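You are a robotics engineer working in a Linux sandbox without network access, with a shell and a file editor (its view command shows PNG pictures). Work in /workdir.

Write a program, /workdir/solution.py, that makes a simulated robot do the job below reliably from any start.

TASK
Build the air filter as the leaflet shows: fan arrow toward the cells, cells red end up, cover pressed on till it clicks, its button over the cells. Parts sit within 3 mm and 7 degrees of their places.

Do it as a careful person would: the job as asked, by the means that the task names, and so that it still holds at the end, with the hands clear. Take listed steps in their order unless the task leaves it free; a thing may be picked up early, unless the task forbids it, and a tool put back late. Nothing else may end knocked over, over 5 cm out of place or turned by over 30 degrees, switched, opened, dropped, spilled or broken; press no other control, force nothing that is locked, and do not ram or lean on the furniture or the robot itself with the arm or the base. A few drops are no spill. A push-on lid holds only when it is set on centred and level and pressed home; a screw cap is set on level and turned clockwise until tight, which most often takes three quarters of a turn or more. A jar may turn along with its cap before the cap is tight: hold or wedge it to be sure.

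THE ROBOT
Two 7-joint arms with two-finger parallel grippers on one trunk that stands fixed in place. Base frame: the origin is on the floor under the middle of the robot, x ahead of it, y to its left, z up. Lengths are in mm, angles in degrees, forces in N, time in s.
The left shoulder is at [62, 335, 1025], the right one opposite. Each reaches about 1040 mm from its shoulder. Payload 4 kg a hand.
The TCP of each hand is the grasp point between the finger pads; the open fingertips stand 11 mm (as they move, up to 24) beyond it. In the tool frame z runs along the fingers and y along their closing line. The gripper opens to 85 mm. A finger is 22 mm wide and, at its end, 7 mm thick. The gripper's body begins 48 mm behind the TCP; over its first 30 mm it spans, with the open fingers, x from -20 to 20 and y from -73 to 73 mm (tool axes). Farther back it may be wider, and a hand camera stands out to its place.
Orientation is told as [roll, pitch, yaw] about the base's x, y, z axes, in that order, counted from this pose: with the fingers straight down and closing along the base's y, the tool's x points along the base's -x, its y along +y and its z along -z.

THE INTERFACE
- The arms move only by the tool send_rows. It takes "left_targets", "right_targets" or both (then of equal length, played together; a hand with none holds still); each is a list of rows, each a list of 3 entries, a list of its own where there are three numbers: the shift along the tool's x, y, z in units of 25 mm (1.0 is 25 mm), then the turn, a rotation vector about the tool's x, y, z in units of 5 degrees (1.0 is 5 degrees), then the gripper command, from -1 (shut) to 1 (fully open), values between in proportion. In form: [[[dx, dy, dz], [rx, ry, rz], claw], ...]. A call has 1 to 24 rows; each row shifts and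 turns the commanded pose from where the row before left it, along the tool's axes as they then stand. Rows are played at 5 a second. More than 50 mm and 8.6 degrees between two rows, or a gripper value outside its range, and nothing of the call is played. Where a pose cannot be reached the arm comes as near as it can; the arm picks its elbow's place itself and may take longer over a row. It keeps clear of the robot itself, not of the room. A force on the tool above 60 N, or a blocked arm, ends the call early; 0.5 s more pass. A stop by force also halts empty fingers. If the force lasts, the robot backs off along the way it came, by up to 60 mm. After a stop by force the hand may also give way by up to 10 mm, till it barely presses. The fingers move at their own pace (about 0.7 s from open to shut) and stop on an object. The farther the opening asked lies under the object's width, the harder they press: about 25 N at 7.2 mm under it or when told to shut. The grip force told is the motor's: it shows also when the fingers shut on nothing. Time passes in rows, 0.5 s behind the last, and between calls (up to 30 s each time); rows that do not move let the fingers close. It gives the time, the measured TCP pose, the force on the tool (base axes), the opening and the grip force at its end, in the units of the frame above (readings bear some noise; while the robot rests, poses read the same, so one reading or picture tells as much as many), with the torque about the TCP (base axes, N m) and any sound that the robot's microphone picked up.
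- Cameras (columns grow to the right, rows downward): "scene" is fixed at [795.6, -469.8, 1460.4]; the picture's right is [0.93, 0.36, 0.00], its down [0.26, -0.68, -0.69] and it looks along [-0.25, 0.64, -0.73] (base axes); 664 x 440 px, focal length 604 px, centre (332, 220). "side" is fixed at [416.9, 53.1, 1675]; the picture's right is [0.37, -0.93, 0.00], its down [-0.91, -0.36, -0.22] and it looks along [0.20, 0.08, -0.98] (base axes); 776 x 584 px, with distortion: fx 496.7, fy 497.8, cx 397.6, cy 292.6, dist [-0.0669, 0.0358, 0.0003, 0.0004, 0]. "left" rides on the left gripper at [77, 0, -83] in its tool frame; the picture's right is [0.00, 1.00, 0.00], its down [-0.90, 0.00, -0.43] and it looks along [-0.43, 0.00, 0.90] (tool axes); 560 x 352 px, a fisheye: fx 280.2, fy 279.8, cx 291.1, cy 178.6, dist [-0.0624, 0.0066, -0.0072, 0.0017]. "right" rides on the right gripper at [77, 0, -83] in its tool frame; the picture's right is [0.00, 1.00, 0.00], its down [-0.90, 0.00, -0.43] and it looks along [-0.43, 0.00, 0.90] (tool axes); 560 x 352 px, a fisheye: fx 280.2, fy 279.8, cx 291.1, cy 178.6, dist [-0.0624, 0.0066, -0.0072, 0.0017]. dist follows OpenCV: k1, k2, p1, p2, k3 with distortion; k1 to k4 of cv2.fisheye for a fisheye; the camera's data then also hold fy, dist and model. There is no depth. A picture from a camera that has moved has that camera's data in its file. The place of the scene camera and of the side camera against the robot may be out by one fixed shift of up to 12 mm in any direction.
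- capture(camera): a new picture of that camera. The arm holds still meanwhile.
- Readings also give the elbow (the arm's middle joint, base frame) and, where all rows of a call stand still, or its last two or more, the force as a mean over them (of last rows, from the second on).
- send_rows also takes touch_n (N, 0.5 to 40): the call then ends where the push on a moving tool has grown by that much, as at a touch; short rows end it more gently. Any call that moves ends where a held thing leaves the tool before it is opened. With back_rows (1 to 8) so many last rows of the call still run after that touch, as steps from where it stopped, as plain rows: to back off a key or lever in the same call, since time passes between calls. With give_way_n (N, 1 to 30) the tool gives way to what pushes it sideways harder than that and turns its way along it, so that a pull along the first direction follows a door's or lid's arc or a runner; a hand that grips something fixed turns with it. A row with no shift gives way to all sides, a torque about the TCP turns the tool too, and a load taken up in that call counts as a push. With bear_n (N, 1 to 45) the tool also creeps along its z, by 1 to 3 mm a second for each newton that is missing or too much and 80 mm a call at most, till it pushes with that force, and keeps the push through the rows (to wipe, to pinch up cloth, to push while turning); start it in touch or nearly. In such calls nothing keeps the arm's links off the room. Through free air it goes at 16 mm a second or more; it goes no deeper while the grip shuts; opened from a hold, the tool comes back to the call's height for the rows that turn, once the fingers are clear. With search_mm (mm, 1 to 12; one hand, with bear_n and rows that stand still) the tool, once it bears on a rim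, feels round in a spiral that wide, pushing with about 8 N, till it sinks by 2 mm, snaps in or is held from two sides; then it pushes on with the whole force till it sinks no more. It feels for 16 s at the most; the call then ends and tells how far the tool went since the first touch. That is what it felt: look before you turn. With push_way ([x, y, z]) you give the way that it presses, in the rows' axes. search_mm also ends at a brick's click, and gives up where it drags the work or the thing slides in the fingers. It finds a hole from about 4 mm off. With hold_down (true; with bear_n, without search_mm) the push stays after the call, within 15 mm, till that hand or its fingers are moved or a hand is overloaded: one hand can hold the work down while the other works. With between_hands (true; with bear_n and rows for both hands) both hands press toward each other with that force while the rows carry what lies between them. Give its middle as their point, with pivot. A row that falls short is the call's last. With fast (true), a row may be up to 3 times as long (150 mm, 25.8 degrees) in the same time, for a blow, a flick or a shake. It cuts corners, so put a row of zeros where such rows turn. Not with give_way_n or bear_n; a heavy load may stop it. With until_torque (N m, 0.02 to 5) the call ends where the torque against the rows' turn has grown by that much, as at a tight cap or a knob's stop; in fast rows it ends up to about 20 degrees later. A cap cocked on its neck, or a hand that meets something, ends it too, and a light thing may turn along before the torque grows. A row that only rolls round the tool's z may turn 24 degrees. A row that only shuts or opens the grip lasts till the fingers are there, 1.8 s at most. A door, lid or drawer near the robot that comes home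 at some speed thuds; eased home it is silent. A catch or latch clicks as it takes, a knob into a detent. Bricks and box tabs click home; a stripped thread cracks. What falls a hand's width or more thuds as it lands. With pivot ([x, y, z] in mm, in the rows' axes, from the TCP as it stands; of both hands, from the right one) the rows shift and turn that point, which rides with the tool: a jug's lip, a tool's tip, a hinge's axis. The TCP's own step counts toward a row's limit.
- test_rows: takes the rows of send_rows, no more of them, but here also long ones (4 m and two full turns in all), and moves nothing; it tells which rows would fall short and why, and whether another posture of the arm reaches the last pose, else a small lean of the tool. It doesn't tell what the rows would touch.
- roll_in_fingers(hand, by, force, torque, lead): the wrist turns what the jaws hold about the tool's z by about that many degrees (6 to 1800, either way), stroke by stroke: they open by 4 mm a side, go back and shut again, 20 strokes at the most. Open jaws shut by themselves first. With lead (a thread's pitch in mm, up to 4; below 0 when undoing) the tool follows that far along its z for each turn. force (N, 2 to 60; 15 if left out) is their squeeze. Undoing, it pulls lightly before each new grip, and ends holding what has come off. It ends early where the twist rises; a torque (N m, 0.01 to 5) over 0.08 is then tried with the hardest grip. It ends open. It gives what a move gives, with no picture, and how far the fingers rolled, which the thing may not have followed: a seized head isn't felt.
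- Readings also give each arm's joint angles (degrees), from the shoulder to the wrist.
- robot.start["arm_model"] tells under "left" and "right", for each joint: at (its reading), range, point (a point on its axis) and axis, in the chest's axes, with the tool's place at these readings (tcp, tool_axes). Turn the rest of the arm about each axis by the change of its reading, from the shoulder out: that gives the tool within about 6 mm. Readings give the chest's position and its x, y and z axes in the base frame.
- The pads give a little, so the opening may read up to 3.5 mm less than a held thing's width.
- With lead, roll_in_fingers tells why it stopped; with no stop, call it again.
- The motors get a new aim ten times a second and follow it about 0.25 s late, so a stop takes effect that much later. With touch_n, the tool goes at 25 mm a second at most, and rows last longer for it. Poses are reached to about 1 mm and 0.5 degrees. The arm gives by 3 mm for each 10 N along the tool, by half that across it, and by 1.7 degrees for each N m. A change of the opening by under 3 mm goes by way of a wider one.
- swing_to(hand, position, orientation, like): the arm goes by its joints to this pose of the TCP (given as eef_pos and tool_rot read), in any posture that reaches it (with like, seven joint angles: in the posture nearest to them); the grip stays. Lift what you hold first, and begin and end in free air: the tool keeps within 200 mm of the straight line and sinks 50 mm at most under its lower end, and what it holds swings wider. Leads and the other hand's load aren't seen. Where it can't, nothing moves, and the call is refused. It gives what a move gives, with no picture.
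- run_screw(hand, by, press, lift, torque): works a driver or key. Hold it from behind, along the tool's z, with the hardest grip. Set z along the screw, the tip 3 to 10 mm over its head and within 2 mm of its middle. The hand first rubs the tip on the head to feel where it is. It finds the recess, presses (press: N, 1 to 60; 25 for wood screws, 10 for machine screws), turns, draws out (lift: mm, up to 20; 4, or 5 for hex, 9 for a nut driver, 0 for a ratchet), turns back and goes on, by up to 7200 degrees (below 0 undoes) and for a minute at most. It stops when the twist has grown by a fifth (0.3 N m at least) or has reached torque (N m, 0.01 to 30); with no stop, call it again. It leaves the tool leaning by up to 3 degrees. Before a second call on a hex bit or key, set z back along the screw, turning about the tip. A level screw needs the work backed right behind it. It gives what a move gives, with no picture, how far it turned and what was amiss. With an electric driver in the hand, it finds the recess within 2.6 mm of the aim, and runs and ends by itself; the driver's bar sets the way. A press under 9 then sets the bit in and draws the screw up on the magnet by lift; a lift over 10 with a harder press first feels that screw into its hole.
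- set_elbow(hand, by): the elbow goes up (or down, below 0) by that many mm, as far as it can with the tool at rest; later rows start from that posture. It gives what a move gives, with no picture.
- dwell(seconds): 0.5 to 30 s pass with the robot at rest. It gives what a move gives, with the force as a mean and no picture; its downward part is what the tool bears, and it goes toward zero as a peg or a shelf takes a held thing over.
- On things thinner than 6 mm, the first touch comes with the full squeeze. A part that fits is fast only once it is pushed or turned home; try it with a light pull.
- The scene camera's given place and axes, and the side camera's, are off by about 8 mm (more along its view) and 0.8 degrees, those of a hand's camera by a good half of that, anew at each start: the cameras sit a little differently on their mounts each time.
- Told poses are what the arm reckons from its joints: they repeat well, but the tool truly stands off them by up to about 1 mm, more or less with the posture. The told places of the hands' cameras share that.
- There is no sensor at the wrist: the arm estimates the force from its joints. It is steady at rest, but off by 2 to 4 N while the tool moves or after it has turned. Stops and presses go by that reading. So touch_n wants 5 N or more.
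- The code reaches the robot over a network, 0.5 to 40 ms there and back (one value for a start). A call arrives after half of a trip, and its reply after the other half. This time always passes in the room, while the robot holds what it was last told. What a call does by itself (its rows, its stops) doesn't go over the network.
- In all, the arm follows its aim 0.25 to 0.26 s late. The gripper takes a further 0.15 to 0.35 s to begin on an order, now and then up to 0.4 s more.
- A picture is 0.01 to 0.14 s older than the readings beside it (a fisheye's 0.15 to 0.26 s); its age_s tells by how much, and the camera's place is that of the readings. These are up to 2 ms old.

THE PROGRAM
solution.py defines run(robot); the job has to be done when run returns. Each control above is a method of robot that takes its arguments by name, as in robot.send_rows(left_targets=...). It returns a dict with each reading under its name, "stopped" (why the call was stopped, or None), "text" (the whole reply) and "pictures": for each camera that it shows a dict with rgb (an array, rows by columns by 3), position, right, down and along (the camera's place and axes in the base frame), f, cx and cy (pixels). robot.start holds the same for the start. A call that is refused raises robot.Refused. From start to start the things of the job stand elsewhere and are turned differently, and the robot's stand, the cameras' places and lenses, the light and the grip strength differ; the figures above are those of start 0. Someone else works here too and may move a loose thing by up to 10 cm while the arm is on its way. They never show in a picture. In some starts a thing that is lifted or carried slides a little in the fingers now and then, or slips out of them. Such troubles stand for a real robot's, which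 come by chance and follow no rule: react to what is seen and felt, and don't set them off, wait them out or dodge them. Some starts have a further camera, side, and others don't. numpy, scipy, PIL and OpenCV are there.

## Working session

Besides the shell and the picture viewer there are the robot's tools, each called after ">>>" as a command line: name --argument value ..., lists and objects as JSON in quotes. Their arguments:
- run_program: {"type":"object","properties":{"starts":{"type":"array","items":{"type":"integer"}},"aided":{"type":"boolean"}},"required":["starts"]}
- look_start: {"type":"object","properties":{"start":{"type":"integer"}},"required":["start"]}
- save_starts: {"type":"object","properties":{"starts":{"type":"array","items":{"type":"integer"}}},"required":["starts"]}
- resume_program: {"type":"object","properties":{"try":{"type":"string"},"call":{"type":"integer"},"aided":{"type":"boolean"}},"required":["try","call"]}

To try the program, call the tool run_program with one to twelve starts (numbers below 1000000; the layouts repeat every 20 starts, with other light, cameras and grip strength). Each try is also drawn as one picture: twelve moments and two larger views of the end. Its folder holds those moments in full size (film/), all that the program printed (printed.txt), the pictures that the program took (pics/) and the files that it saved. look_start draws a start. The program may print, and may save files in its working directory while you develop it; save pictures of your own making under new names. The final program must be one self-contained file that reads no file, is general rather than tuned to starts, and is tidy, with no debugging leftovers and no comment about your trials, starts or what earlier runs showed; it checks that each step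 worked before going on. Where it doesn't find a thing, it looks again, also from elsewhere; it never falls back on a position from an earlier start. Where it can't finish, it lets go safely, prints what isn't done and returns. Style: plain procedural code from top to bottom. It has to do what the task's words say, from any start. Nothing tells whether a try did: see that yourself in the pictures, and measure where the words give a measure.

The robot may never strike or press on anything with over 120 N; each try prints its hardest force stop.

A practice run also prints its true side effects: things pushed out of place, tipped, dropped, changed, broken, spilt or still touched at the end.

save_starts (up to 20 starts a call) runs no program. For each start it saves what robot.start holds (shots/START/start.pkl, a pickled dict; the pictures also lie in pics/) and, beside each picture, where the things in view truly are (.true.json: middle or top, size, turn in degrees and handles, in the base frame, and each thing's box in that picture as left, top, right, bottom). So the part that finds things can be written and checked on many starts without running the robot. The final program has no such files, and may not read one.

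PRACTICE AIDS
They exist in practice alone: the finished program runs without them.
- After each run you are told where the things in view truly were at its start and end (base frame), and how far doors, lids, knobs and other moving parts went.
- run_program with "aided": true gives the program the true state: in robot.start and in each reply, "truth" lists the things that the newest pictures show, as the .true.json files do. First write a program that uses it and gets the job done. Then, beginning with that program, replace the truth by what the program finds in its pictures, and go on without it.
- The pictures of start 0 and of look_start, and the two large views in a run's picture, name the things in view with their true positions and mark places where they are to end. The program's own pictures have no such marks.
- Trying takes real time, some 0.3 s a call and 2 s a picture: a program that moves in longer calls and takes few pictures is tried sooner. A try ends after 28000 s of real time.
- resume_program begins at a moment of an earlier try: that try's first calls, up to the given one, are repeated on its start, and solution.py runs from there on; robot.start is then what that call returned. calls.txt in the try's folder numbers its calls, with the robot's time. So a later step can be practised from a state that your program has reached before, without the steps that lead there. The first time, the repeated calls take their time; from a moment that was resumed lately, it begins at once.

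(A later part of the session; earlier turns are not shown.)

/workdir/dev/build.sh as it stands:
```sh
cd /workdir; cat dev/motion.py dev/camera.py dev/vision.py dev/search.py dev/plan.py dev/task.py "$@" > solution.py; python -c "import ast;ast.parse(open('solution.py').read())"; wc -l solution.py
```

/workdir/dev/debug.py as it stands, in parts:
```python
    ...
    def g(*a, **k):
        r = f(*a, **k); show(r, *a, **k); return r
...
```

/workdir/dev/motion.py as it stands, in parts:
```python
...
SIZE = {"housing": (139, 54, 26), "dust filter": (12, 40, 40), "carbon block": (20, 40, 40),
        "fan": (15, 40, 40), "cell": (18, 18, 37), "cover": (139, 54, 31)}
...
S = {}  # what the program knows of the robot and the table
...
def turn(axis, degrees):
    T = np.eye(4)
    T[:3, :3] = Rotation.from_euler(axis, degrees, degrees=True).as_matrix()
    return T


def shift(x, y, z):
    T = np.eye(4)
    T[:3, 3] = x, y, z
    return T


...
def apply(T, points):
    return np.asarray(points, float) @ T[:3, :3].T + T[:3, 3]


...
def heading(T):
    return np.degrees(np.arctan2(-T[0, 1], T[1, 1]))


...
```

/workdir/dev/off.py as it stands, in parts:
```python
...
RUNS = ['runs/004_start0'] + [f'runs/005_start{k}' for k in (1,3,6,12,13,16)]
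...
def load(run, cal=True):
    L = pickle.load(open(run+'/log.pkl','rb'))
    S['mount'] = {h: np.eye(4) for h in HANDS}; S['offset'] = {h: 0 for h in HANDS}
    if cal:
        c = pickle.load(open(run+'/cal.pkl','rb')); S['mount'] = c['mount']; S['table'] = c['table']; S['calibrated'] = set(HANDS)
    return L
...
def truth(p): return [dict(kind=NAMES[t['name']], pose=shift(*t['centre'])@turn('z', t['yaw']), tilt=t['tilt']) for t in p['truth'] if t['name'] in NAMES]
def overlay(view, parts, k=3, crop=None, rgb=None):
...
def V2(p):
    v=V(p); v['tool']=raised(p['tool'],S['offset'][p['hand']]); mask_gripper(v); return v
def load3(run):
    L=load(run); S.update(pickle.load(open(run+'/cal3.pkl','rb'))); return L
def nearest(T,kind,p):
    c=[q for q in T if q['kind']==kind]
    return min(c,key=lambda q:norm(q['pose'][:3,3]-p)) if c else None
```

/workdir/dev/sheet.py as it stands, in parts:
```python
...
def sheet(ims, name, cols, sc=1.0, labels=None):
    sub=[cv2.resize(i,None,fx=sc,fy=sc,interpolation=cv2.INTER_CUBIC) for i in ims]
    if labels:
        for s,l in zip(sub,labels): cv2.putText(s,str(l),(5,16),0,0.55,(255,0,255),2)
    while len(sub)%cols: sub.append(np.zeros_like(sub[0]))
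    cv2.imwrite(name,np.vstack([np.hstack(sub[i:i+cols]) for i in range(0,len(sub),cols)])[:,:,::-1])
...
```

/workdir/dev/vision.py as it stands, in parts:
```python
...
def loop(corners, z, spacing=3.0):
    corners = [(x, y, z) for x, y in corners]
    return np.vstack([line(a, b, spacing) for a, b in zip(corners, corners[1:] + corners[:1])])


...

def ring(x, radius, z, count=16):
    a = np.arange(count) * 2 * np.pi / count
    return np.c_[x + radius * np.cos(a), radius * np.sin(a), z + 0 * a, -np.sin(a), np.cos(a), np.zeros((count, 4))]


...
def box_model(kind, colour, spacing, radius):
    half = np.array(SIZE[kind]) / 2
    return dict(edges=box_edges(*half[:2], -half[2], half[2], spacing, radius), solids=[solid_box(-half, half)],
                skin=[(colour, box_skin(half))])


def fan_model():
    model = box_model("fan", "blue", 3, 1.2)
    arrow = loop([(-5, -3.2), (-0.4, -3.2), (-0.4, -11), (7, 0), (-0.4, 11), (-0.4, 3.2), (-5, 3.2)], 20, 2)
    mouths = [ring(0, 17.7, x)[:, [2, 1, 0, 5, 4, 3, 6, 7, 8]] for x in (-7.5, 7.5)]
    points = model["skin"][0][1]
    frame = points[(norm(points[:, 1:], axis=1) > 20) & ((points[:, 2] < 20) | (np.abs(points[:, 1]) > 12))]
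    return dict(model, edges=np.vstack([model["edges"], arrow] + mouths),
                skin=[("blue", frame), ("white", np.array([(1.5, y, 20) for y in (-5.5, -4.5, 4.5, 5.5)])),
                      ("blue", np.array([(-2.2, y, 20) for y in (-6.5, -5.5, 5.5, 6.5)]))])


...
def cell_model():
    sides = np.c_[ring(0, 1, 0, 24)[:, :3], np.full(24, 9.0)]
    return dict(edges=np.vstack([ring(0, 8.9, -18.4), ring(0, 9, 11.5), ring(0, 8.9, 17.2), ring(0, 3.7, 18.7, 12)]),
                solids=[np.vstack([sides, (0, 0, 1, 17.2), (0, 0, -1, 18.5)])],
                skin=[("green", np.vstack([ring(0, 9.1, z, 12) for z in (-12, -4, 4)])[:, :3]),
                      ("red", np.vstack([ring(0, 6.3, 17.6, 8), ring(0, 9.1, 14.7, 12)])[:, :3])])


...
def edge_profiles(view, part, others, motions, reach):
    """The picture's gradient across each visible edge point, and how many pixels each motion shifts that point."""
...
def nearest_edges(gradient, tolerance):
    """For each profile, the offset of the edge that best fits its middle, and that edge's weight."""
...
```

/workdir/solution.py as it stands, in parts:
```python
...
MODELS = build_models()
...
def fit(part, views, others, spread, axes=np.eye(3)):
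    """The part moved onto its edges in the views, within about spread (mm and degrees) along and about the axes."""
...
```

```bash
cd /workdir; cat dev/task.py dev/debug.py dev/off.py dev/shape.py; cat dev/t13.py dev/t21.py dev/t22.py
```

```text
# ---------------------------------------------------------------- picking and placing

def holding(hand):
    """Whether the fingers still stand apart by the held part's width."""
    return -6 < opening(hand) - S["held"]["width"] < 3


def let_go(hand):
    """Opens a little and draws the hand up."""
    set_opening(hand, S["held"]["width"] + 8)
    S["held"] = None
    rise(hand, tool(hand)[2, 3] + LIFT)


def pick(part, plan):
    """Looks at the part from above, grips it and lifts it. False if it isn't as planned or isn't held."""
    hand, grip, width = plan["hand"], plan["grip"], plan["size"][1]
    free_hand(hand)
    planned = part["pose"] @ grip
    travel(hand, raised(planned, LIFT))
    if not confirm(part, [look(hand)]):
        part["astray"] = True
        return False
    T = part["pose"] @ grip
    if norm(T[:3, 3] - planned[:3, 3]) > 8 or norm(rotation_vector(inv(T) @ planned)) > 10:
        return False
    S["claw"][hand] = (width + 14) / 42.5 - 1
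    move(hand, raised(T, LIFT), rest=3)
    move(hand, T, step=5, touch_n=8)
    if tool(hand)[2, 3] - T[2, 3] > 3:
        rise(hand, T[2, 3] + LIFT)
        part["astray"] = True
        return False
    settle(hand, T, [(0, 0, 20)])
    set_opening(hand, width - 9)
    play(hand, [S["aim"][hand]] * 2)
    S["held"] = part
    part["width"] = width
    if holding(hand):
        view, gripped = look(hand), tool(hand) @ inv(grip)
        gripped[2, 3] = part["pose"][2, 3]
        part.update(fit(dict(part, pose=gripped), [view], others(part), (2, 1, 0, 0, 0, 0), turn("z", heading(T))[:3, :3]))
        part["in hand"] = inv(view["tool"]) @ part["pose"]
        rise(hand, T[2, 3] + LIFT)
    return still_held(hand)


def still_held(hand):
    """If the fingers have lost their part, notes where, opens them and returns False."""
    part = S["held"]
    if holding(hand):
        return True
    part.update(pose=tool(hand) @ part.get("in hand", shift(0, 0, 30)), astray=True)
    set_opening(hand, part["width"] + 14)
    S["held"] = None
    rise(hand, S["table"] + 110)
    return False


def carry(hand, pose):
    """Carries the held part to that pose, or as near as the arm reaches. False if it is lost on the way."""
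    travel(hand, pulled_in(hand, pose @ inv(S["held"]["in hand"])), step=20)
    return still_held(hand)


def lower(hand, pose, depth):
    """Lowers the held part until it touches, by depth at the most. Returns how high it then is above the pose."""
    move(hand, raised(S["aim"][hand], -depth), step=2, touch_n=7)
    return height_above(hand, pose)


def height_above(hand, pose):
    return (tool(hand) @ S["held"]["in hand"])[2, 3] - pose[2, 3]


def set_down(hand, goal):
    """Stands the held part on the table."""
    part = S["held"]
    if not carry(hand, raised(goal, LIFT)):
        return
    look_past_load(hand)
    if move(hand, raised(goal, 12) @ inv(part["in hand"]), step=5, touch_n=8):
        lower(hand, goal, 20)
    if still_held(hand):
        part["pose"] = tool(hand) @ part["in hand"]
        part["astray"] = abs(height_above(hand, goal)) > 4
        part["pose"] = shift(*part["pose"][:2, 3] - goal[:2, 3], 0) @ goal
        let_go(hand)


def insert(plan):
    """Sets the held part into its seat in the housing. True if it went down all the way and was let go there."""
    hand, seat, part, housing = plan["hand"], plan["seat"], S["held"], S["housing"]
    kind = part["kind"]
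    rim = 18 - seat[2, 3] + SIZE[kind][2] / 2
    underside = corners(kind)[apply(seat, corners(kind))[:, 2] < seat[2, 3]]
    for _ in range(3):
        side = np.sign(apply(inv(housing["pose"]), S["shoulder"][hand])[1])
        if not carry(hand, housing["pose"] @ shift(0, side * (40 + SIZE[kind][1]), LIFT) @ seat):
            return False
        found = confirm(housing, [look_past_load(hand)]) or relocate(housing, hand)
        if not still_held(hand):
            return False
        goal = housing["pose"] @ seat
        if not found or seat_cost(kind, plan, raised(goal, 1) @ inv(part["in hand"])) == np.inf:
            break
        if not carry(hand, raised(goal, LIFT)):
            return False
        if move(hand, raised(goal, rim) @ inv(part["in hand"]), step=5, rest=3, touch_n=7):
            fitted = fit(housing, [look_past_load(hand)], [], (1.4, 1.4, 0, 0, 0, 1))
            if fitted["seen"] > 80 and fitted["quality"] > LEAST["housing"]:
                housing.update(fitted)
            goal = housing["pose"] @ seat
            settle(hand, raised(goal, rim) @ inv(part["in hand"]), apply(part["in hand"], underside))
            S["heard"] = ""
            if lower(hand, goal, rim + 4) > 3 and holding(hand):
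                press(hand, 8, 2, search_mm=4)
            if not still_held(hand):
                return False
            if height_above(hand, goal) > 3:
                look_past_load(hand)
            if height_above(hand, goal) <= 3:
                if kind == "cover":
                    press(hand, 25, 8)
                part["pose"] = goal
                let_go(hand)
                return True
        rise(hand, tool(hand)[2, 3] + LIFT - height_above(hand, goal))
        if not still_held(hand):
            return False
    put_aside(plan)
    return False


def put_aside(plan):
    """Gets rid of the held part at a free place, the right way up."""
    part = S["held"]
    plans = plan_set_downs(part["kind"], [dict(plan, tip=0)], others(part))
    set_down(plan["hand"], plans[0]["goal"] if plans else part["came from"])


def sits_in(kind, slot, views):
    """Whether the views show such a part in that slot."""
    housing = S["housing"]
    place = housing["pose"] @ shift(*slot)
    found = fit(dict(kind=kind, pose=place), views, [housing], (1.4, 1.4, 1, 0, 0, 0 if kind == "cell" else 1))
    return found["quality"] >= LEAST[kind] and norm(found["pose"][:3, 3] - place[:3, 3]) < 2.5


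def install(kind, slot):
    """Does one step of the leaflet. False if it can't be done."""
    hand = HANDS[0]
    for _ in range(10):
        loose = [part for part in S["parts"] if part["kind"] == kind]
        if not loose:
            part = dict(kind=kind)
            if not search_everywhere(part):
                return False
            S["parts"].append(part)
            continue
        part = next((part for part in loose if part.get("astray")), None)
        if part:
            hand = min(HANDS, key=lambda hand: norm(part["pose"][:3, 3] - S["shoulder"][hand]))
            free_hand(hand)
            part["astray"] = False
            if not relocate(part, hand):
                S["parts"] = others(part)
            continue
        plans = [(plan, part) for part in loose for plan in [plan_move(part, slot, others(part))] if plan]
        if not plans:
            return False
        plan, part = min(plans, key=lambda pair: ("goal" in pair[0], pair[0]["cost"]))
        hand, part["came from"] = plan["hand"], part["pose"]
        if not pick(part, plan):
            continue
        if "goal" in plan:
            set_down(hand, plan["goal"])
        elif insert(plan):
            view = look(hand)
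            if kind == "cover" or confirm(S["housing"], [without(view, part)]) and sits_in(kind, slot, [view]):
                S["parts"] = others(part)
                S["placed"].append((kind, slot))
                rebuild_housing()
                return True
            part["astray"] = True
    return False


def start_up(robot):
    chest, axes = np.array(robot.start["chest position"]), np.array(robot.start["chest axes"])
    S.update(robot=robot, readings=dict(robot.start), heard="", held=None, parts=[], placed=[], table=0.0)
    S["offset"] = {hand: 0.0 for hand in HANDS}
    S["shoulder"] = {hand: chest + np.array(robot.start["arm_model"][hand]["point"][1]) @ axes for hand in HANDS}
    S["aim"] = {hand: tool(hand) for hand in HANDS}
    S["claw"] = {hand: 1.0 for hand in HANDS}
    S["mount"] = {hand: np.eye(4) for hand in HANDS}
    rebuild_housing()


def run(robot):
    start_up(robot)
    if take_stock():
        for kind, slot in STEPS:
            if not install(kind, slot):
                break
    for hand in HANDS:
        park(hand)
    missing = [kind for kind, _ in STEPS[len(S["placed"]):]]
    print("Not fitted: " + ", ".join(missing) if missing else "The air filter is built.")


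# ================= DEV ONLY
import pickle, time, copy
LOG, NOTES = [], []
NAMES = {'filter housing':'housing','dust filter':'dust filter','carbon block':'carbon block','filter fan':'fan','battery cell':'cell','filter cover':'cover'}
def say(*a, loud=False):
    s = '%.0f ' % S['readings'].get('t', 0) + ' '.join(str(np.round(x, 2)) if isinstance(x, (float, np.ndarray)) else str(x) for x in a)
    NOTES.append(s)
    if loud: print(s[:200])
def look(hand):
    r = S['robot'].capture(camera=hand); import inspect
    p = dict(r['pictures'][hand]); fr = inspect.stack()
    p.update(tag=fr[1].function + '<' + fr[2].function, hand=hand, truth=r.get('truth', []), tool=tool(hand), opening=opening(hand), t=S['readings'].get('t'),
             state=copy.deepcopy({k: S.get(k) for k in ('mount', 'offset', 'table', 'parts', 'placed', 'held', 'housing', 'bench', 'shoulder')}))
    LOG.append(p); say('PIC', len(LOG) - 1, p['tag'])
    return new_view(p, hand, tool(hand), opening(hand))
def terr(part):
    c = [t for p in LOG[-1:] for t in p['truth'] if NAMES.get(t['name']) == part['kind']]
    if not c or 'pose' not in part: return ''
    t = min(c, key=lambda t: norm(np.array(t['centre']) - part['pose'][:3, 3]))
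    return 'err %s tilt %s' % (np.round(part['pose'][:3, 3] - t['centre'], 1), t['tilt'])
def wrapf(name, show):
    f = globals()[name]
    def g(*a, **k):
        r = f(*a, **k); show(r, *a, **k); return r
    globals()[name] = g
wrapf('confirm', lambda r, part, views: say('confirm', part['kind'], r, float(part.get('quality', 0)), part.get('seen'), terr(part), loud=not r))
wrapf('relocate', lambda r, part, hand: say('RELOCATE', part['kind'], r, float(part.get('quality', 0)), part['pose'][:3, 3], part['pose'][2, :3], terr(part), loud=True))
wrapf('search_everywhere', lambda r, part: say('SEARCH', part['kind'], r, loud=True))
wrapf('plan_move', lambda r, part, slot, around, relay=True: relay and say('plan', part['kind'], r and (r['hand'], 'goal' in r and ('tip', r['tip']), round(r['cost']), round(slant(part['pose'] @ r['grip']))), loud=not r or 'goal' in r))
wrapf('pick', lambda r, part, plan: say('pick', part['kind'], r, opening(plan['hand']), S['readings'][plan['hand'] + '_gripper_force'], loud=not r))
wrapf('lower', lambda r, hand, pose, depth: say('lower', S['held']['kind'], float(r), S['readings'][hand + '_force'], S['heard'], loud=r > 3))
wrapf('press', lambda r, hand, n, rows, **k: say('press', n, S['heard'], [l for l in S['readings']['text'].splitlines() if not l.startswith(('left_', 'right_', 'chest', 't:'))], 'z %.1f' % tool(hand)[2, 3]))
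wrapf('settle', lambda r, hand, T, pts: say('settle', float(norm((apply(T, pts) - apply(tool(hand), pts))[:, :2], axis=1).max())))
wrapf('still_held', lambda r, hand: r or say('LOST', opening(hand), tool(hand)[:3, 3], loud=True))
wrapf('insert', lambda r, plan: say('insert', r, S['heard'], loud=not r))
wrapf('sits_in', lambda r, kind, slot, views: say('sits', kind, r, loud=not r))
wrapf('take_stock', lambda r: say('stock', r, float(S['table']), S['offset'], [(p['kind'][:3], round(float(p['quality']), 2)) for p in S['parts']], loud=len(S['parts']) < 8))
_play = play
def play(hand, poses, **o):
    r = _play(hand, poses, **o); R = S['readings']
    if not r and 'bear_n' not in o:
        odd = 'touch_n' not in o or 'left the tool' in (R['stopped'] or '')
        say('stop', (R['stopped'] or R['text'][-150:])[:110], tool(hand)[:3, 3], loud=odd)
    return r
_lpl = look_past_load
def look_past_load(hand):
    h = S['held'] and S['held']['in hand'].copy(); v = _lpl(hand)
    if S['held'] and not np.allclose(h, S['held']['in hand']):
        d = S['held']['in hand']; say('SLID', S['held']['kind'], d[:3, 3] - h[:3, 3], float(rotation_vector(d @ inv(h))[1]), terr(S['held']), loud=True)
    return v
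_run = run
def run(robot):
    try: _run(robot)
    finally:
        pickle.dump(LOG, open('log.pkl', 'wb')); open('notes.txt', 'w').write('\n'.join(NOTES))
import pickle, sys, time, glob, os
sys.path.insert(0, '/workdir/dev')
for f in ('motion', 'camera', 'vision', 'search', 'plan', 'task'):
    if os.path.exists(f'/workdir/dev/{f}.py'): exec(compile(open(f'/workdir/dev/{f}.py').read(), f, 'exec'))
from sheet import sheet
np.set_printoptions(suppress=True, linewidth=200)
NAMES = {'filter housing':'housing','dust filter':'dust filter','carbon block':'carbon block','filter fan':'fan','battery cell':'cell','filter cover':'cover'}
RUNS = ['runs/004_start0'] + [f'runs/005_start{k}' for k in (1,3,6,12,13,16)]
NEW = sorted(glob.glob('runs/007_*'))
def load(run, cal=True):
    L = pickle.load(open(run+'/log.pkl','rb'))
    S['mount'] = {h: np.eye(4) for h in HANDS}; S['offset'] = {h: 0 for h in HANDS}
    if cal:
        c = pickle.load(open(run+'/cal.pkl','rb')); S['mount'] = c['mount']; S['table'] = c['table']; S['calibrated'] = set(HANDS)
    return L
def V(p): return new_view(p, p['hand'], p['tool'], p['opening'])
def truth(p): return [dict(kind=NAMES[t['name']], pose=shift(*t['centre'])@turn('z', t['yaw']), tilt=t['tilt']) for t in p['truth'] if t['name'] in NAMES]
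def overlay(view, parts, k=3, crop=None, rgb=None):
    im=cv2.resize(np.uint8(255*(view['image']/255.).clip(0,1)**0.8),None,fx=k,fy=k,interpolation=cv2.INTER_CUBIC)
    for part in parts:
        others=[o for o in parts if o is not part]
        g,s=edge_profiles(view,part,others,[np.eye(4)],3)
        if not len(g): continue
        off,w=nearest_edges(g,1.5); px,ac=S['dbg']
        for u,a,o,ww in zip(px,ac,off,w):
            P=lambda q:tuple(np.int32((q+0.5)*k*16).tolist())
            cv2.circle(im,P(u),20,(255,255,0) if ww>0.3 else (255,0,255),-1,cv2.LINE_AA,4)
            if ww>0.3: cv2.line(im,P(u),P(u+a*o*4),(255,0,0),1,cv2.LINE_AA,4)
    if crop is not None:
        c=np.int32((project(view,crop[0])+.5)*k); im=np.pad(im,((crop[2],)*2,(crop[1],)*2,(0,0)))[c[1]:c[1]+2*crop[2],c[0]:c[0]+2*crop[1]]
    return im
def restore(p):
    import copy
    S.update(copy.deepcopy(p['state'])); rebuild_housing()
def logof(run): return pickle.load(open(run+'/log.pkl','rb'))

def V2(p):
    v=V(p); v['tool']=raised(p['tool'],S['offset'][p['hand']]); mask_gripper(v); return v
def load3(run):
    L=load(run); S.update(pickle.load(open(run+'/cal3.pkl','rb'))); return L
def nearest(T,kind,p):
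    c=[q for q in T if q['kind']==kind]
    return min(c,key=lambda q:norm(q['pose'][:3,3]-p)) if c else None

def run(robot):
    start_up(robot)
    try:
        take_stock()
        done=set()
        for part in S['parts']:
            kind=part['kind']
            for az in (0,90,180,270):
                key=(kind,az if kind in('fan','cover','housing') else az%180)
                if key in done: continue
                ext=(abs(turn('z',az)[:3,:3])@SIZE[kind])[0]/2
                for hand in HANDS:
                    T=shift(*part['pose'][:2,3],S['table']+62)@turn('z',heading(part['pose'])+az)@tool_at((32-ext,0,0),0,-55)
                    if T[2,0]>0: T=shift(*part['pose'][:2,3],S['table']+62)@turn('z',heading(part['pose'])+az)@tool_at((32-ext,0,0),0,55)
                    if strain(hand,T)<np.inf and crowding(T,85,S['parts'])<4:
                        free_hand(hand); travel(hand,raised(T,80)); move(hand,T,step=5,rest=3,touch_n=8)
                        look(hand); LOG[-1]['tag']=f'shape {kind} {az}'; LOG[-1]['part']=part['pose']
                        rise(hand,T[2,3]+80); done.add(key); break
    finally:
        pickle.dump(LOG, open('log.pkl', 'wb'))
exec(open('dev/off.py').read())
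def nearest(T,kind,p): 
    c=[q for q in T if q['kind']==kind]
    return min(c,key=lambda q:np.linalg.norm(q['pose'][:3,3]-p)) if c else None
CASES=[]
for run in RUNS:
    L=load3(run); c=S
    for i,p in enumerate(L):
        if not p['tag'].startswith('grip'): continue
        kind=p['tag'][5:]; g=V2(p); q=nearest(truth(p),kind,g['tool'][:3,3])
        yaw=heading(q['pose']); yaw+= wrap(2*(heading(g['tool'])-yaw))/2 if kind!='cell' else 0
        part=fit(dict(kind=kind,pose=shift(*q['pose'][:2,3],S['table']+SIZE[kind][2]/2)@turn('z',yaw)),[g],[],(2,1,0,0,0,0),turn('z',heading(g['tool']))[:3,:3])
        H=inv(g['tool'])@part['pose']; t0=apply(inv(p['tool']),q['pose'][:3,3])
        for r in L[i+1:i+4]:
            if r['opening']<p['opening']-4: break
            t=nearest(truth(r),kind,r['tool'][:3,3])
            if t is None: continue
            CASES.append(dict(run=run,kind=kind,grip=p,now=r,H=H,true=apply(inv(r['tool']),t['pose'][:3,3])-t0,mount=c['mount'],offset=c['offset']))
pickle.dump(CASES,open('dev/inhand.pkl','wb')); print(len(CASES))
exec(open('dev/off.py').read())
import copy
def obj(vs,parts): return np.hstack([nearest_edges(edge_profiles(v,p,[o for o in parts if o is not p],[np.eye(4)],2)[0],0.7)[1] for v in vs for p in parts]).mean()
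for run in sys.argv[1:]:
    run=glob.glob('runs/00[457]_start'+run)[0]
    L=load(run); ref=dict(S['mount']); tab=S['table']
    vs=[V(p) for p in L if p['tag'] in('survey','calib')]; low=[v for v in vs if v['tool'][2,3]<900]
    def show(tag,parts):
        eps=[(v['told']@S['mount'][h])[2,3]-S['table']-(v['told']@ref[h])[2,3]+tab for h in HANDS for v in [[v for v in low if v['hand']==h][1]]]
        print(run[9:],tag,'%.1f'%S['table'],np.round(eps,1),'obj %.3f'%obj(vs,parts),[np.r_[(inv(ref[h])@S['mount'][h])[:3,3],rotation_vector(inv(ref[h])@S['mount'][h])].round(1).tolist() for h in HANDS])
    c=pickle.load(open(run+'/cal2.pkl','rb'))
    parts=[fit(dict(p,pose=raised(p['pose'],tab-c['table'])),vs,[],(3,3,0,0,0,3)) for p in c['parts']]
    show('mat',parts); S['reaches']=(2,)*10; adjust(vs,parts); show('mat+',parts)
    S['mount']=c['mount']; S['table']=c['table']; parts=c['parts']; show('edge',parts)
    S['reaches']=(5,5,4,4,3,3,3,2,2,2); adjust(vs,parts); show('edge+',parts)
exec(open('dev/off.py').read())
import copy
def obj(vs,parts): return np.hstack([nearest_edges(edge_profiles(v,p,[o for o in parts if o is not p],[np.eye(4)],2)[0],0.7)[1] for v in vs for p in parts]).mean()
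for run in sys.argv[1:]:
  run=glob.glob('runs/00[457]_start'+run)[0]
  L=load(run)
  for hand in HANDS:
    vs=[V(p) for p in L if p['tag'] in('survey','calib') and p['hand']==hand]; f0=np.array(vs[0]['focal']); out=[]
    for k in (0.98,0.99,1,1.01,1.02):
        c=pickle.load(open(run+'/cal2.pkl','rb')); S['mount']=c['mount']; S['table']=c['table']; parts=c['parts']
        for v in vs: v['focal']=f0*k
        S['reaches']=(5,4,3,3,2,2,2); adjust(vs,parts)
        out.append('%.2f: %.3f tab %.1f z %.1f'%(k,obj(vs,parts),S['table'],S['mount'][hand][2,3]))
    S['mount'][hand]=np.eye(4)
    for v in vs: v['focal']=f0
    calibrate_on_fingers([v for v in vs if v['tool'][2,3]>900])
    print(run[9:],hand,' | '.join(out),'fingers z %.1f'%S['mount'][hand][2,3],f0.round(1))
```

View /workdir/start0/pics/000_scene.png

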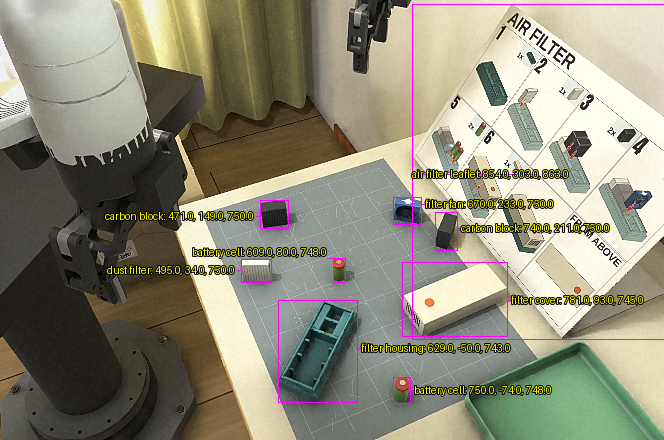

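```bash
cd /workdir; cat dev/t14.py dev/t15.py dev/sheet.py; ls runs; ls runs/007*; ls v | tail -30
```

```text
exec(open('dev/off.py').read())
C=pickle.load(open('dev/inhand.pkl','rb'))
for spread in ((4,0,9,0,6,0),(2,0,8,0,0,0),(1,0,8,0,0,0),(0,0,8,0,0,0)):
    R=[]
    for c in C:
        S['mount']=c['mount']; S['offset']=c['offset']; v=V2(c['now']); part=dict(kind=c['kind'],pose=v['tool']@c['H'])
        f=fit(part,[v],[],spread,turn('z',heading(v['tool']))[:3,:3])
        d=(inv(v['tool'])@f['pose'])[:3,3]-c['H'][:3,3]
        px=norm(project(v,apply(f['pose'],corners(c['kind'])))-project(v,apply(part['pose'],corners(c['kind']))),axis=1).mean()
        R.append((norm(c['true'][[0,2]])>1.9,d[0],d[2],px,c['true'][0],c['true'][2],f['quality']/max(match_quality(part,[v],[])[0],.01)))
    R=np.array(R); n=R[R[:,0]==0]; s=R[R[:,0]==1]
    print(spread,'still: sd',n[:,1:3].std(0).round(2),'px top',np.sort(n[:,3])[-8:].round(1),'ratio top',np.sort(n[:,6])[-4:].round(2))
    print('   slid',' '.join(f"({r[1]:.1f},{r[2]:.1f}|{r[4]:.1f},{r[5]:.1f} {r[3]:.0f}px {r[6]:.1f})" for r in s))
exec(open('dev/off.py').read())
C=pickle.load(open('dev/inhand.pkl','rb')); R=[]; K={}
for c in C:
    if norm(c['true'][[0,2]])>1.5: continue
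    S['mount']=c['mount']; S['offset']=c['offset']; v=V2(c['now']); part=dict(kind=c['kind'],pose=v['tool']@c['H'])
    f=fit(part,[v],[],(2,0,8,0,0,0),turn('z',heading(v['tool']))[:3,:3])
    g=V2(c['grip']); f0=fit(dict(part,pose=g['tool']@c['H']),[g],[],(2,0,8,0,0,0),turn('z',heading(g['tool']))[:3,:3])
    d=(inv(v['tool'])@f['pose'])[:3,3]-c['H'][:3,3]; d0=(inv(g['tool'])@f0['pose'])[:3,3]-c['H'][:3,3]
    K.setdefault(c['kind'],[]).append(np.r_[d[[0,2]],d0[[0,2]],c['true'][[0,2]]])
    R.append((f['quality']/match_quality(part,[v],[])[0],c,f))
for k,v in K.items(): print(k,len(v),np.mean(v,0).round(1),np.std(v,0).round(1))
R.sort(key=lambda r:-r[0]); ims=[];lab=[]
for px,c,f in R[:12:2]:
    S['mount']=c['mount']; S['offset']=c['offset']; v=V2(c['now']); g=V2(c['grip'])
    for view,pose in((g,g['tool']@c['H']),(v,v['tool']@c['H']),(v,f['pose'])):
        ims.append(overlay(view,[dict(kind=c['kind'],pose=pose)],2,(apply(view['tool'],(0,0,22)),150,110))); lab.append(f"{c['run'][9:]} {c['now']['tag'][:9]} {px:.1f}")
sheet(ims,'v/a.png',6,1,lab)
import sys, pickle, numpy as np, cv2
def sheet(ims, name, cols, sc=1.0, labels=None):
    sub=[cv2.resize(i,None,fx=sc,fy=sc,interpolation=cv2.INTER_CUBIC) for i in ims]
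    if labels:
        for s,l in zip(sub,labels): cv2.putText(s,str(l),(5,16),0,0.55,(255,0,255),2)
    while len(sub)%cols: sub.append(np.zeros_like(sub[0]))
    cv2.imwrite(name,np.vstack([np.hstack(sub[i:i+cols]) for i in range(0,len(sub),cols)])[:,:,::-1])
if __name__=='__main__':
    L=pickle.load(open(sys.argv[1]+'/log.pkl','rb'))
    idx=[i for i,p in enumerate(L) if any(p['tag'].startswith(k) or str(i)==k for k in sys.argv[4:])]
    sheet([L[i]['rgb'] for i in idx],'v/a.png',int(sys.argv[2]),float(sys.argv[3]),[f"{i} {L[i]['tag']}" for i in idx])
002_start0
003_start0
004_start0
005_start1
005_start12
005_start13
005_start16
005_start3
005_start6
007_start22
007_start24
007_start25
007_start27
007_start28
007_start29
007_start30
007_start31
007_start34
007_start35
007_start37
007_start39
008_start0
009_start1
runs/007_start22:
cal.pkl
cal2.pkl
cal3.pkl
calls.txt
film
film.png
log.pkl
pics
printed.txt
solution.py

runs/007_start24:
cal.pkl
cal2.pkl
cal3.pkl
calls.txt
film
film.png
log.pkl
pics
printed.txt
solution.py

runs/007_start25:
cal.pkl
cal2.pkl
cal3.pkl
calls.txt
film
film.png
log.pkl
pics
printed.txt
solution.py

runs/007_start27:
cal.pkl
cal2.pkl
cal3.pkl
calls.txt
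film
film.png
log.pkl
pics
printed.txt
solution.py

runs/007_start28:
cal.pkl
cal2.pkl
cal3.pkl
calls.txt
film
film.png
log.pkl
pics
printed.txt
solution.py

runs/007_start29:
cal.pkl
cal2.pkl
cal3.pkl
calls.txt
film
film.png
log.pkl
pics
printed.txt
solution.py

runs/007_start30:
cal.pkl
cal2.pkl
cal3.pkl
calls.txt
film
film.png
log.pkl
pics
printed.txt
solution.py

runs/007_start31:
cal.pkl
cal2.pkl
cal3.pkl
calls.txt
film
film.png
log.pkl
pics
printed.txt
solution.py

runs/007_start34:
cal.pkl
cal2.pkl
cal3.pkl
calls.txt
film
film.png
log.pkl
pics
printed.txt
solution.py

runs/007_start35:
cal.pkl
cal2.pkl
cal3.pkl
calls.txt
film
film.png
log.pkl
pics
printed.txt
solution.py

runs/007_start37:
cal.pkl
cal2.pkl
cal3.pkl
calls.txt
film
film.png
log.pkl
pics
printed.txt
solution.py

runs/007_start39:
cal.pkl
cal2.pkl
cal3.pkl
calls.txt
film
film.png
log.pkl
pics
printed.txt
solution.py
a.png
b.png
o1.txt
o2.txt
scenes0.png
scenes1.png
scenes2.png
scenes3.png
```

```bash
cd /workdir; cat > dev/t23.py <<'E'
exec(open('dev/off.py').read())
C=pickle.load(open('dev/inhand.pkl','rb')); ims=[]; seen=set()
for c in C:
    if c['kind'] not in ('cell','fan') or (c['run'],c['kind']) in seen: continue
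    seen.add((c['run'],c['kind']))
    if len(ims)>=8: break
    S['mount']=c['mount']; S['offset']=c['offset']; g=V2(c['grip'])
    ims.append(overlay(g,[dict(kind=c['kind'],pose=g['tool']@c['H'])],4,(apply(g['tool'],(0,0,18)),200,220)))
sheet(ims,'v/a.png',4,1)
E
python dev/t23.py
```

```text
(no output)
```

View /workdir/v/a.png

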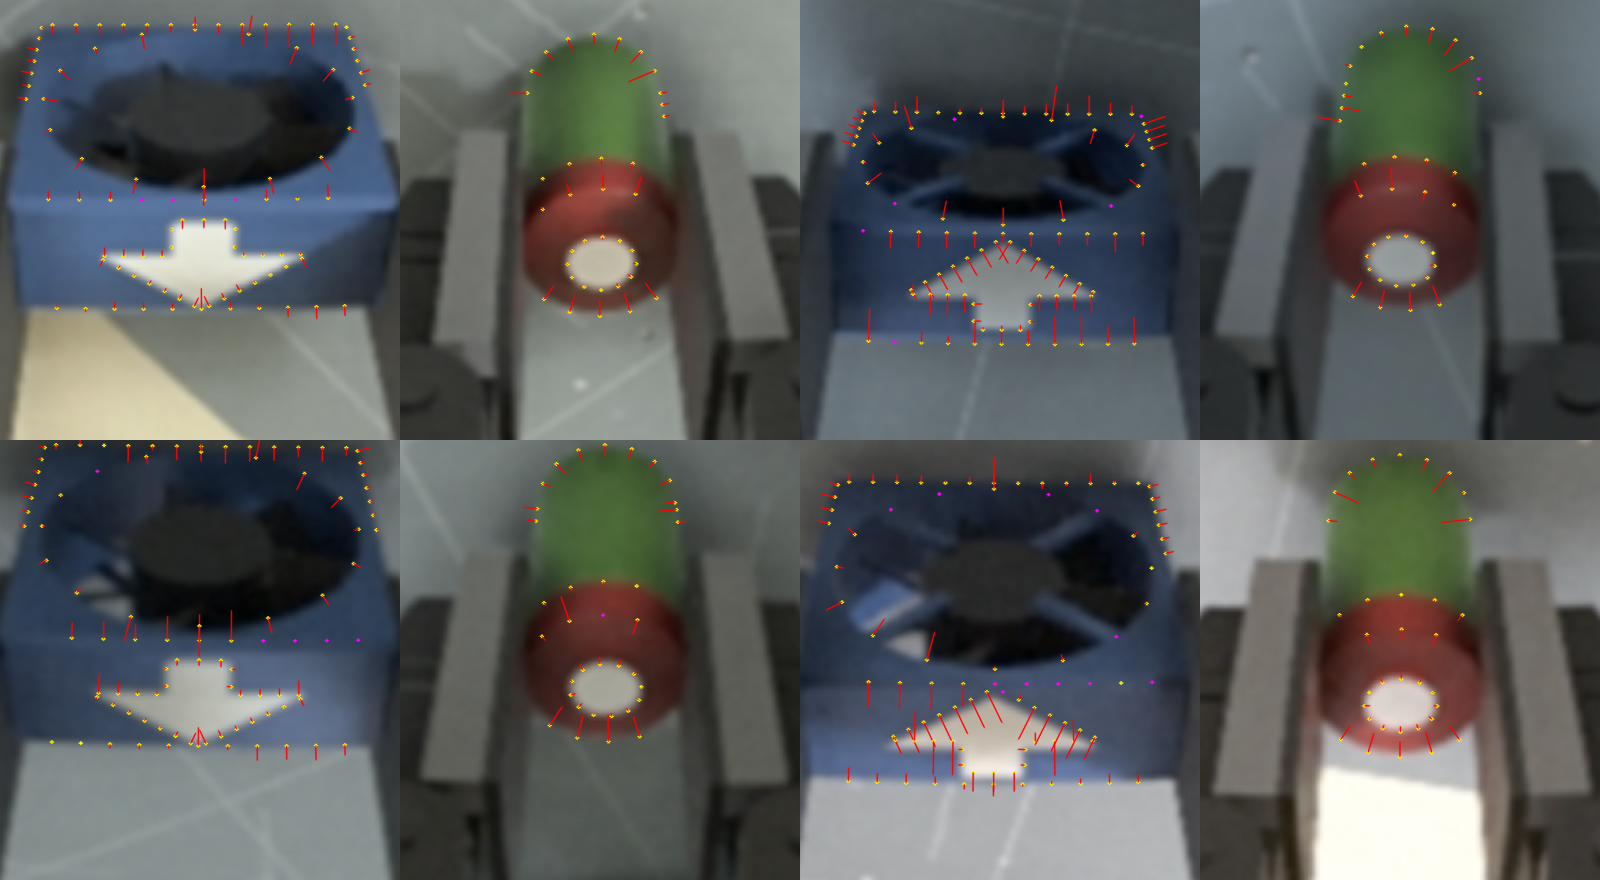

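```bash
cd /workdir; cat > dev/t24.py <<'E'
exec(open('dev/off.py').read())
kind=sys.argv[1]
D=[]
for run in RUNS:
    L=load3(run); st=dict(mount=dict(S['mount']),offset=dict(S['offset']),table=S['table'])
    for i,p in enumerate(L):
        if p['tag']=='grip '+kind:
            vs=[V2(p)]; q=nearest(truth(p),kind,vs[0]['tool'][:3,3])
            vs.append(V2(L[i-1]))
            D.append((st,vs,dict(kind=kind,pose=shift(*q['pose'][:2,3],S['table']+SIZE[kind][2]/2)@turn('z',heading(q['pose'])))))
print(len(D),[p['tag'] for p in L][:30])
def rring(r,z,rad,sg,n=16):
    e=ring(0,r,z,n); e[:,6:]=rad*np.c_[e[:,:2]/r,np.full(n,sg)]; return e
def setm(v):
    if kind=='cell':
        MODELS[kind]['edges']=np.vstack([rring(v[0],v[1],v[2],-1),ring(0,v[3],v[4]),rring(v[3],v[5],v[6],1),ring(0,v[7],v[8],12)])
    else:
        model=box_model('fan','blue',3,v[0]); t,sw,n,hw,tip,z,r=v[1:]
        arrow=loop([(t,-sw),(n,-sw),(n,-hw),(tip,0),(n,hw),(n,sw),(t,sw)],z,2)
        mouths=[ring(0,r,x)[:,[2,1,0,5,4,3,6,7,8]] for x in (-7.5,7.5)]
        MODELS[kind]['edges']=np.vstack([model['edges'],arrow]+mouths)
v=np.array([8.9,-18.4,0.5,9.1,11.5,17.2,0.5,3.7,18.7] if kind=='cell' else [1.2,-5,3.2,-.4,11,7,20,17.7])
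def refit():
    for st,vs,part in D:
        S.update(st); part.update(fit(part,vs,[],(1.4,1.4,0,0,0,0 if kind=='cell' else 1.4)))
def obj(v):
    setm(v); o=[]
    for st,vs,part in D:
        S.update(st); o+=[nearest_edges(edge_profiles(w,part,[],[np.eye(4)],2)[0],0.7)[1].mean() for w in vs]
    return np.mean(o)
for it in range(5):
    setm(v); refit(); b=obj(v)
    for k in range(len(v)):
        for d in (0.4,-0.4,0.15,-0.15):
            w=v.copy(); w[k]+=d; o=obj(w)
            if o>b: b,v=o,w
    print(it,round(b,3),v.round(2))
E
python dev/t24.py cell > v/o1.txt & python dev/t24.py fan; wait; cat v/o1.txt
```

```text
7 ['survey', 'survey', 'survey', 'survey', 'calib', 'calib', 'calib', 'calib', 'calib', 'survey', 'survey', 'survey', 'survey', 'calib', 'calib', 'calib', 'calib', 'calib', 'hover dust filter', 'near dust filter', 'grip dust filter', 'lift dust filter', 'over dust filter', 'above dust filter', 'in dust filter', 'after dust filter', 'hover carbon block', 'near carbon block', 'grip carbon block', 'lift carbon block']
0 0.567 [ 1.05 -5.    3.2  -0.65 11.    6.75 20.   17.7 ]
1 0.596 [ 1.05 -5.15  3.2  -0.9  11.15  6.6  20.25 17.7 ]
2 0.625 [ 1.2  -5.3   3.2  -1.05 11.15  6.35 20.4  17.7 ]
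3 0.638 [ 1.2  -5.3   3.2  -1.2  11.15  6.2  20.4  17.7 ]
4 0.643 [ 1.2  -5.45  3.2  -1.2  11.15  6.2  20.4  17.7 ]
14 ['survey', 'survey', 'survey', 'survey', 'calib', 'calib', 'calib', 'calib', 'calib', 'survey', 'survey', 'survey', 'survey', 'calib', 'calib', 'calib', 'calib', 'calib', 'hover dust filter', 'near dust filter', 'grip dust filter', 'lift dust filter', 'over dust filter', 'above dust filter', 'in dust filter', 'after dust filter', 'hover carbon block', 'near carbon block', 'grip carbon block', 'lift carbon block']
0 0.657 [  8.75 -18.55   0.9    8.7   11.5   16.8    0.5    3.7   18.55]
1 0.653 [  8.75 -18.55   0.9    8.7   11.5   16.8    0.5    3.7   18.55]
2 0.654 [  8.75 -18.55   0.9    8.7   11.5   16.8    0.5    3.7   18.55]
3 0.653 [  8.75 -18.55   0.9    8.7   11.5   16.8    0.5    3.7   18.55]
4 0.654 [  8.75 -18.55   0.9    8.7   11.5   16.8    0.5    3.7   18.55]
```

```bash
cd /workdir; python - <<'E'
import re
s=open('dev/vision.py').read()
s=s.replace('''def ring(x, radius, z, count=16):
    a = np.arange(count) * 2 * np.pi / count
    return np.c_[x + radius * np.cos(a), radius * np.sin(a), z + 0 * a, -np.sin(a), np.cos(a), np.zeros((count, 4))]
''','''def ring(x, radius, z, count=16, rounding=0.0):
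    a = np.arange(count) * 2 * np.pi / count
    c, s, one = np.cos(a), np.sin(a), np.ones(count)
    return np.c_[x + radius * c, radius * s, z * one, -s, c, 0 * one, rounding * c, rounding * s, rounding * np.sign(z) * one]
''')
s=s.replace("loop([(-5, -3.2), (-0.4, -3.2), (-0.4, -11), (7, 0), (-0.4, 11), (-0.4, 3.2), (-5, 3.2)], 20, 2)","loop([(-5.5, -3.2), (-1.2, -3.2), (-1.2, -11.1), (6.2, 0), (-1.2, 11.1), (-1.2, 3.2), (-5.5, 3.2)], 20.4, 2)")
s=s.replace("[(1.5, y, 20) for y in (-5.5, -4.5, 4.5, 5.5)]","[(1, y, 20.4) for y in (-5.5, -4.5, 4.5, 5.5)]").replace("[(-2.2, y, 20) for y in (-6.5, -5.5, 5.5, 6.5)]","[(-3, y, 20.2) for y in (-6.5, -5.5, 5.5, 6.5)]")
s=s.replace("[ring(0, 8.9, -18.4), ring(0, 9, 11.5), ring(0, 8.9, 17.2), ring(0, 3.7, 18.7, 12)]","[ring(0, 8.8, -18.5, 16, 0.9), ring(0, 8.9, 11.7), ring(0, 8.8, 16.9, 16, 0.6), ring(0, 3.7, 18.55, 12)]")
s=s.replace("(0, 0, 1, 17.2)","(0, 0, 1, 16.9)").replace("ring(0, 6.3, 17.6, 8)","ring(0, 6.3, 17.2, 8)")
open('dev/vision.py','w').write(s)
E
python dev/t13.py; python dev/t15.py; python dev/t14.py
```

```text
133
dust filter 19 [ 0.5 -0.9 -0.1  0.1 -0.2 -0.1] [0.9 1.5 0.2 0.3 0.4 0.3]
carbon block 29 [-0.4 -0.3  0.3 -0.4  0.2 -0. ] [1.9 2.3 0.5 0.6 0.6 0.3]
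fan 18 [-0.5  0.5  0.1 -0.2 -0.1 -0.1] [1.2 1.6 0.2 0.2 0.5 0.3]
cell 36 [-0.4  0.2 -0.   0.1  0.1  0.3] [0.5 0.7 0.2 0.2 0.4 0.5]
cover 9 [-0.2 -0.2  0.  -0.3 -0.4  0.5] [0.2 0.4 0.  0.4 0.4 0.3]
(4, 0, 9, 0, 6, 0) still: sd [1.51 1.99] px top [3.4 3.4 3.6 3.9 4.  4.5 4.8 5.1] ratio top [2.64 3.26 3.34 8.27]
   slid (-2.2,2.0|-1.6,1.1 1px 1.8) (-0.3,1.1|-1.7,1.3 1px 1.2) (-2.2,7.3|-0.1,5.1 6px 3.1) (-1.7,6.8|0.2,4.8 6px 3.7) (0.2,3.4|1.0,3.9 5px 3.4) (4.5,-2.3|-0.0,3.9 6px 5.4) (0.3,3.8|0.6,4.0 5px 2.2) (1.0,1.0|-0.4,4.4 4px 1.4) (0.2,3.9|-0.7,4.9 4px 2.9) (-0.6,4.6|-0.8,8.5 4px 2.0) (-0.5,5.2|-0.9,8.5 5px 2.3) (-2.5,6.0|-1.1,2.1 3px 2.3) (2.3,-1.7|-1.3,1.7 3px 1.3) (0.3,2.1|-2.0,0.7 3px 1.0) (-0.0,2.6|-2.1,0.4 5px 1.0) (-0.9,0.3|1.9,0.3 1px 1.4) (-1.0,0.5|2.3,-0.1 1px 1.4) (-0.2,5.8|-0.2,7.1 6px 3.0)
(2, 0, 8, 0, 0, 0) still: sd [1.23 1.61] px top [2.7 2.9 3.  3.1 3.4 3.9 4.3 5.1] ratio top [2.59 2.61 2.68 7.76]
   slid (-1.5,1.0|-1.6,1.1 1px 1.8) (-0.1,0.9|-1.7,1.3 1px 1.2) (0.1,4.4|-0.1,5.1 6px 2.9) (0.5,4.0|0.2,4.8 6px 3.5) (-0.9,4.8|1.0,3.9 5px 3.3) (-0.4,4.0|-0.0,3.9 4px 4.3) (0.1,4.2|0.6,4.0 6px 2.1) (1.6,2.0|-0.4,4.4 5px 1.4) (0.2,3.9|-0.7,4.9 4px 2.8) (-0.8,7.5|-0.8,8.5 7px 1.9) (-0.6,5.6|-0.9,8.5 6px 2.2) (-0.6,3.2|-1.1,2.1 3px 2.0) (-0.7,2.5|-1.3,1.7 2px 1.1) (-0.0,0.8|-2.0,0.7 1px 1.0) (-0.1,0.0|-2.1,0.4 0px 1.0) (-1.1,0.6|1.9,0.3 1px 1.3) (-1.3,1.0|2.3,-0.1 1px 1.3) (-0.3,5.4|-0.2,7.1 5px 2.8)
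(1, 0, 8, 0, 0, 0) still: sd [0.62 1.2 ] px top [2.4 2.7 2.8 2.8 3.3 3.9 4.  7.3] ratio top [2.49 2.55 2.62 4.53]
   slid (-0.8,0.1|-1.6,1.1 1px 1.6) (-0.0,0.7|-1.7,1.3 1px 1.3) (0.1,4.4|-0.1,5.1 6px 2.9) (0.4,4.1|0.2,4.8 6px 3.5) (-0.9,4.7|1.0,3.9 5px 3.3) (-0.4,4.0|-0.0,3.9 4px 4.3) (0.1,4.2|0.6,4.0 6px 2.1) (1.0,3.3|-0.4,4.4 6px 1.4) (0.2,3.9|-0.7,4.9 4px 2.8) (-0.6,5.8|-0.8,8.5 6px 2.0) (-0.5,5.6|-0.9,8.5 6px 2.3) (-0.4,2.9|-1.1,2.1 3px 2.0) (-0.3,1.7|-1.3,1.7 1px 1.1) (-0.0,0.7|-2.0,0.7 1px 1.0) (-0.1,-0.0|-2.1,0.4 0px 1.0) (-0.5,0.0|1.9,0.3 1px 1.2) (-1.0,0.6|2.3,-0.1 1px 1.3) (-0.3,5.8|-0.2,7.1 6px 2.8)
(0, 0, 8, 0, 0, 0) still: sd [0.09 1.04] px top [2.3 2.4 3.2 3.3 4.  4.1 5.2 6.9] ratio top [2.07 2.42 2.58 3.52]
   slid (0.0,-0.9|-1.6,1.1 1px 1.5) (0.1,0.6|-1.7,1.3 1px 1.3) (-0.0,4.5|-0.1,5.1 6px 2.9) (-0.0,4.7|0.2,4.8 6px 3.4) (-0.0,3.7|1.0,3.9 5px 2.8) (-0.0,3.5|-0.0,3.9 5px 4.2) (0.0,4.3|0.6,4.0 6px 2.1) (0.0,5.5|-0.4,4.4 7px 1.3) (0.0,4.1|-0.7,4.9 4px 2.8) (0.0,5.0|-0.8,8.5 5px 1.3) (0.0,5.1|-0.9,8.5 5px 1.6) (0.0,2.4|-1.1,2.1 3px 2.0) (0.0,0.9|-1.3,1.7 1px 1.1) (-0.0,0.7|-2.0,0.7 1px 1.0) (-0.0,-0.1|-2.1,0.4 0px 1.0) (-0.0,-0.4|1.9,0.3 1px 1.1) (-0.0,-0.4|2.3,-0.1 1px 1.2) (-0.0,4.7|-0.2,7.1 5px 2.6)
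```

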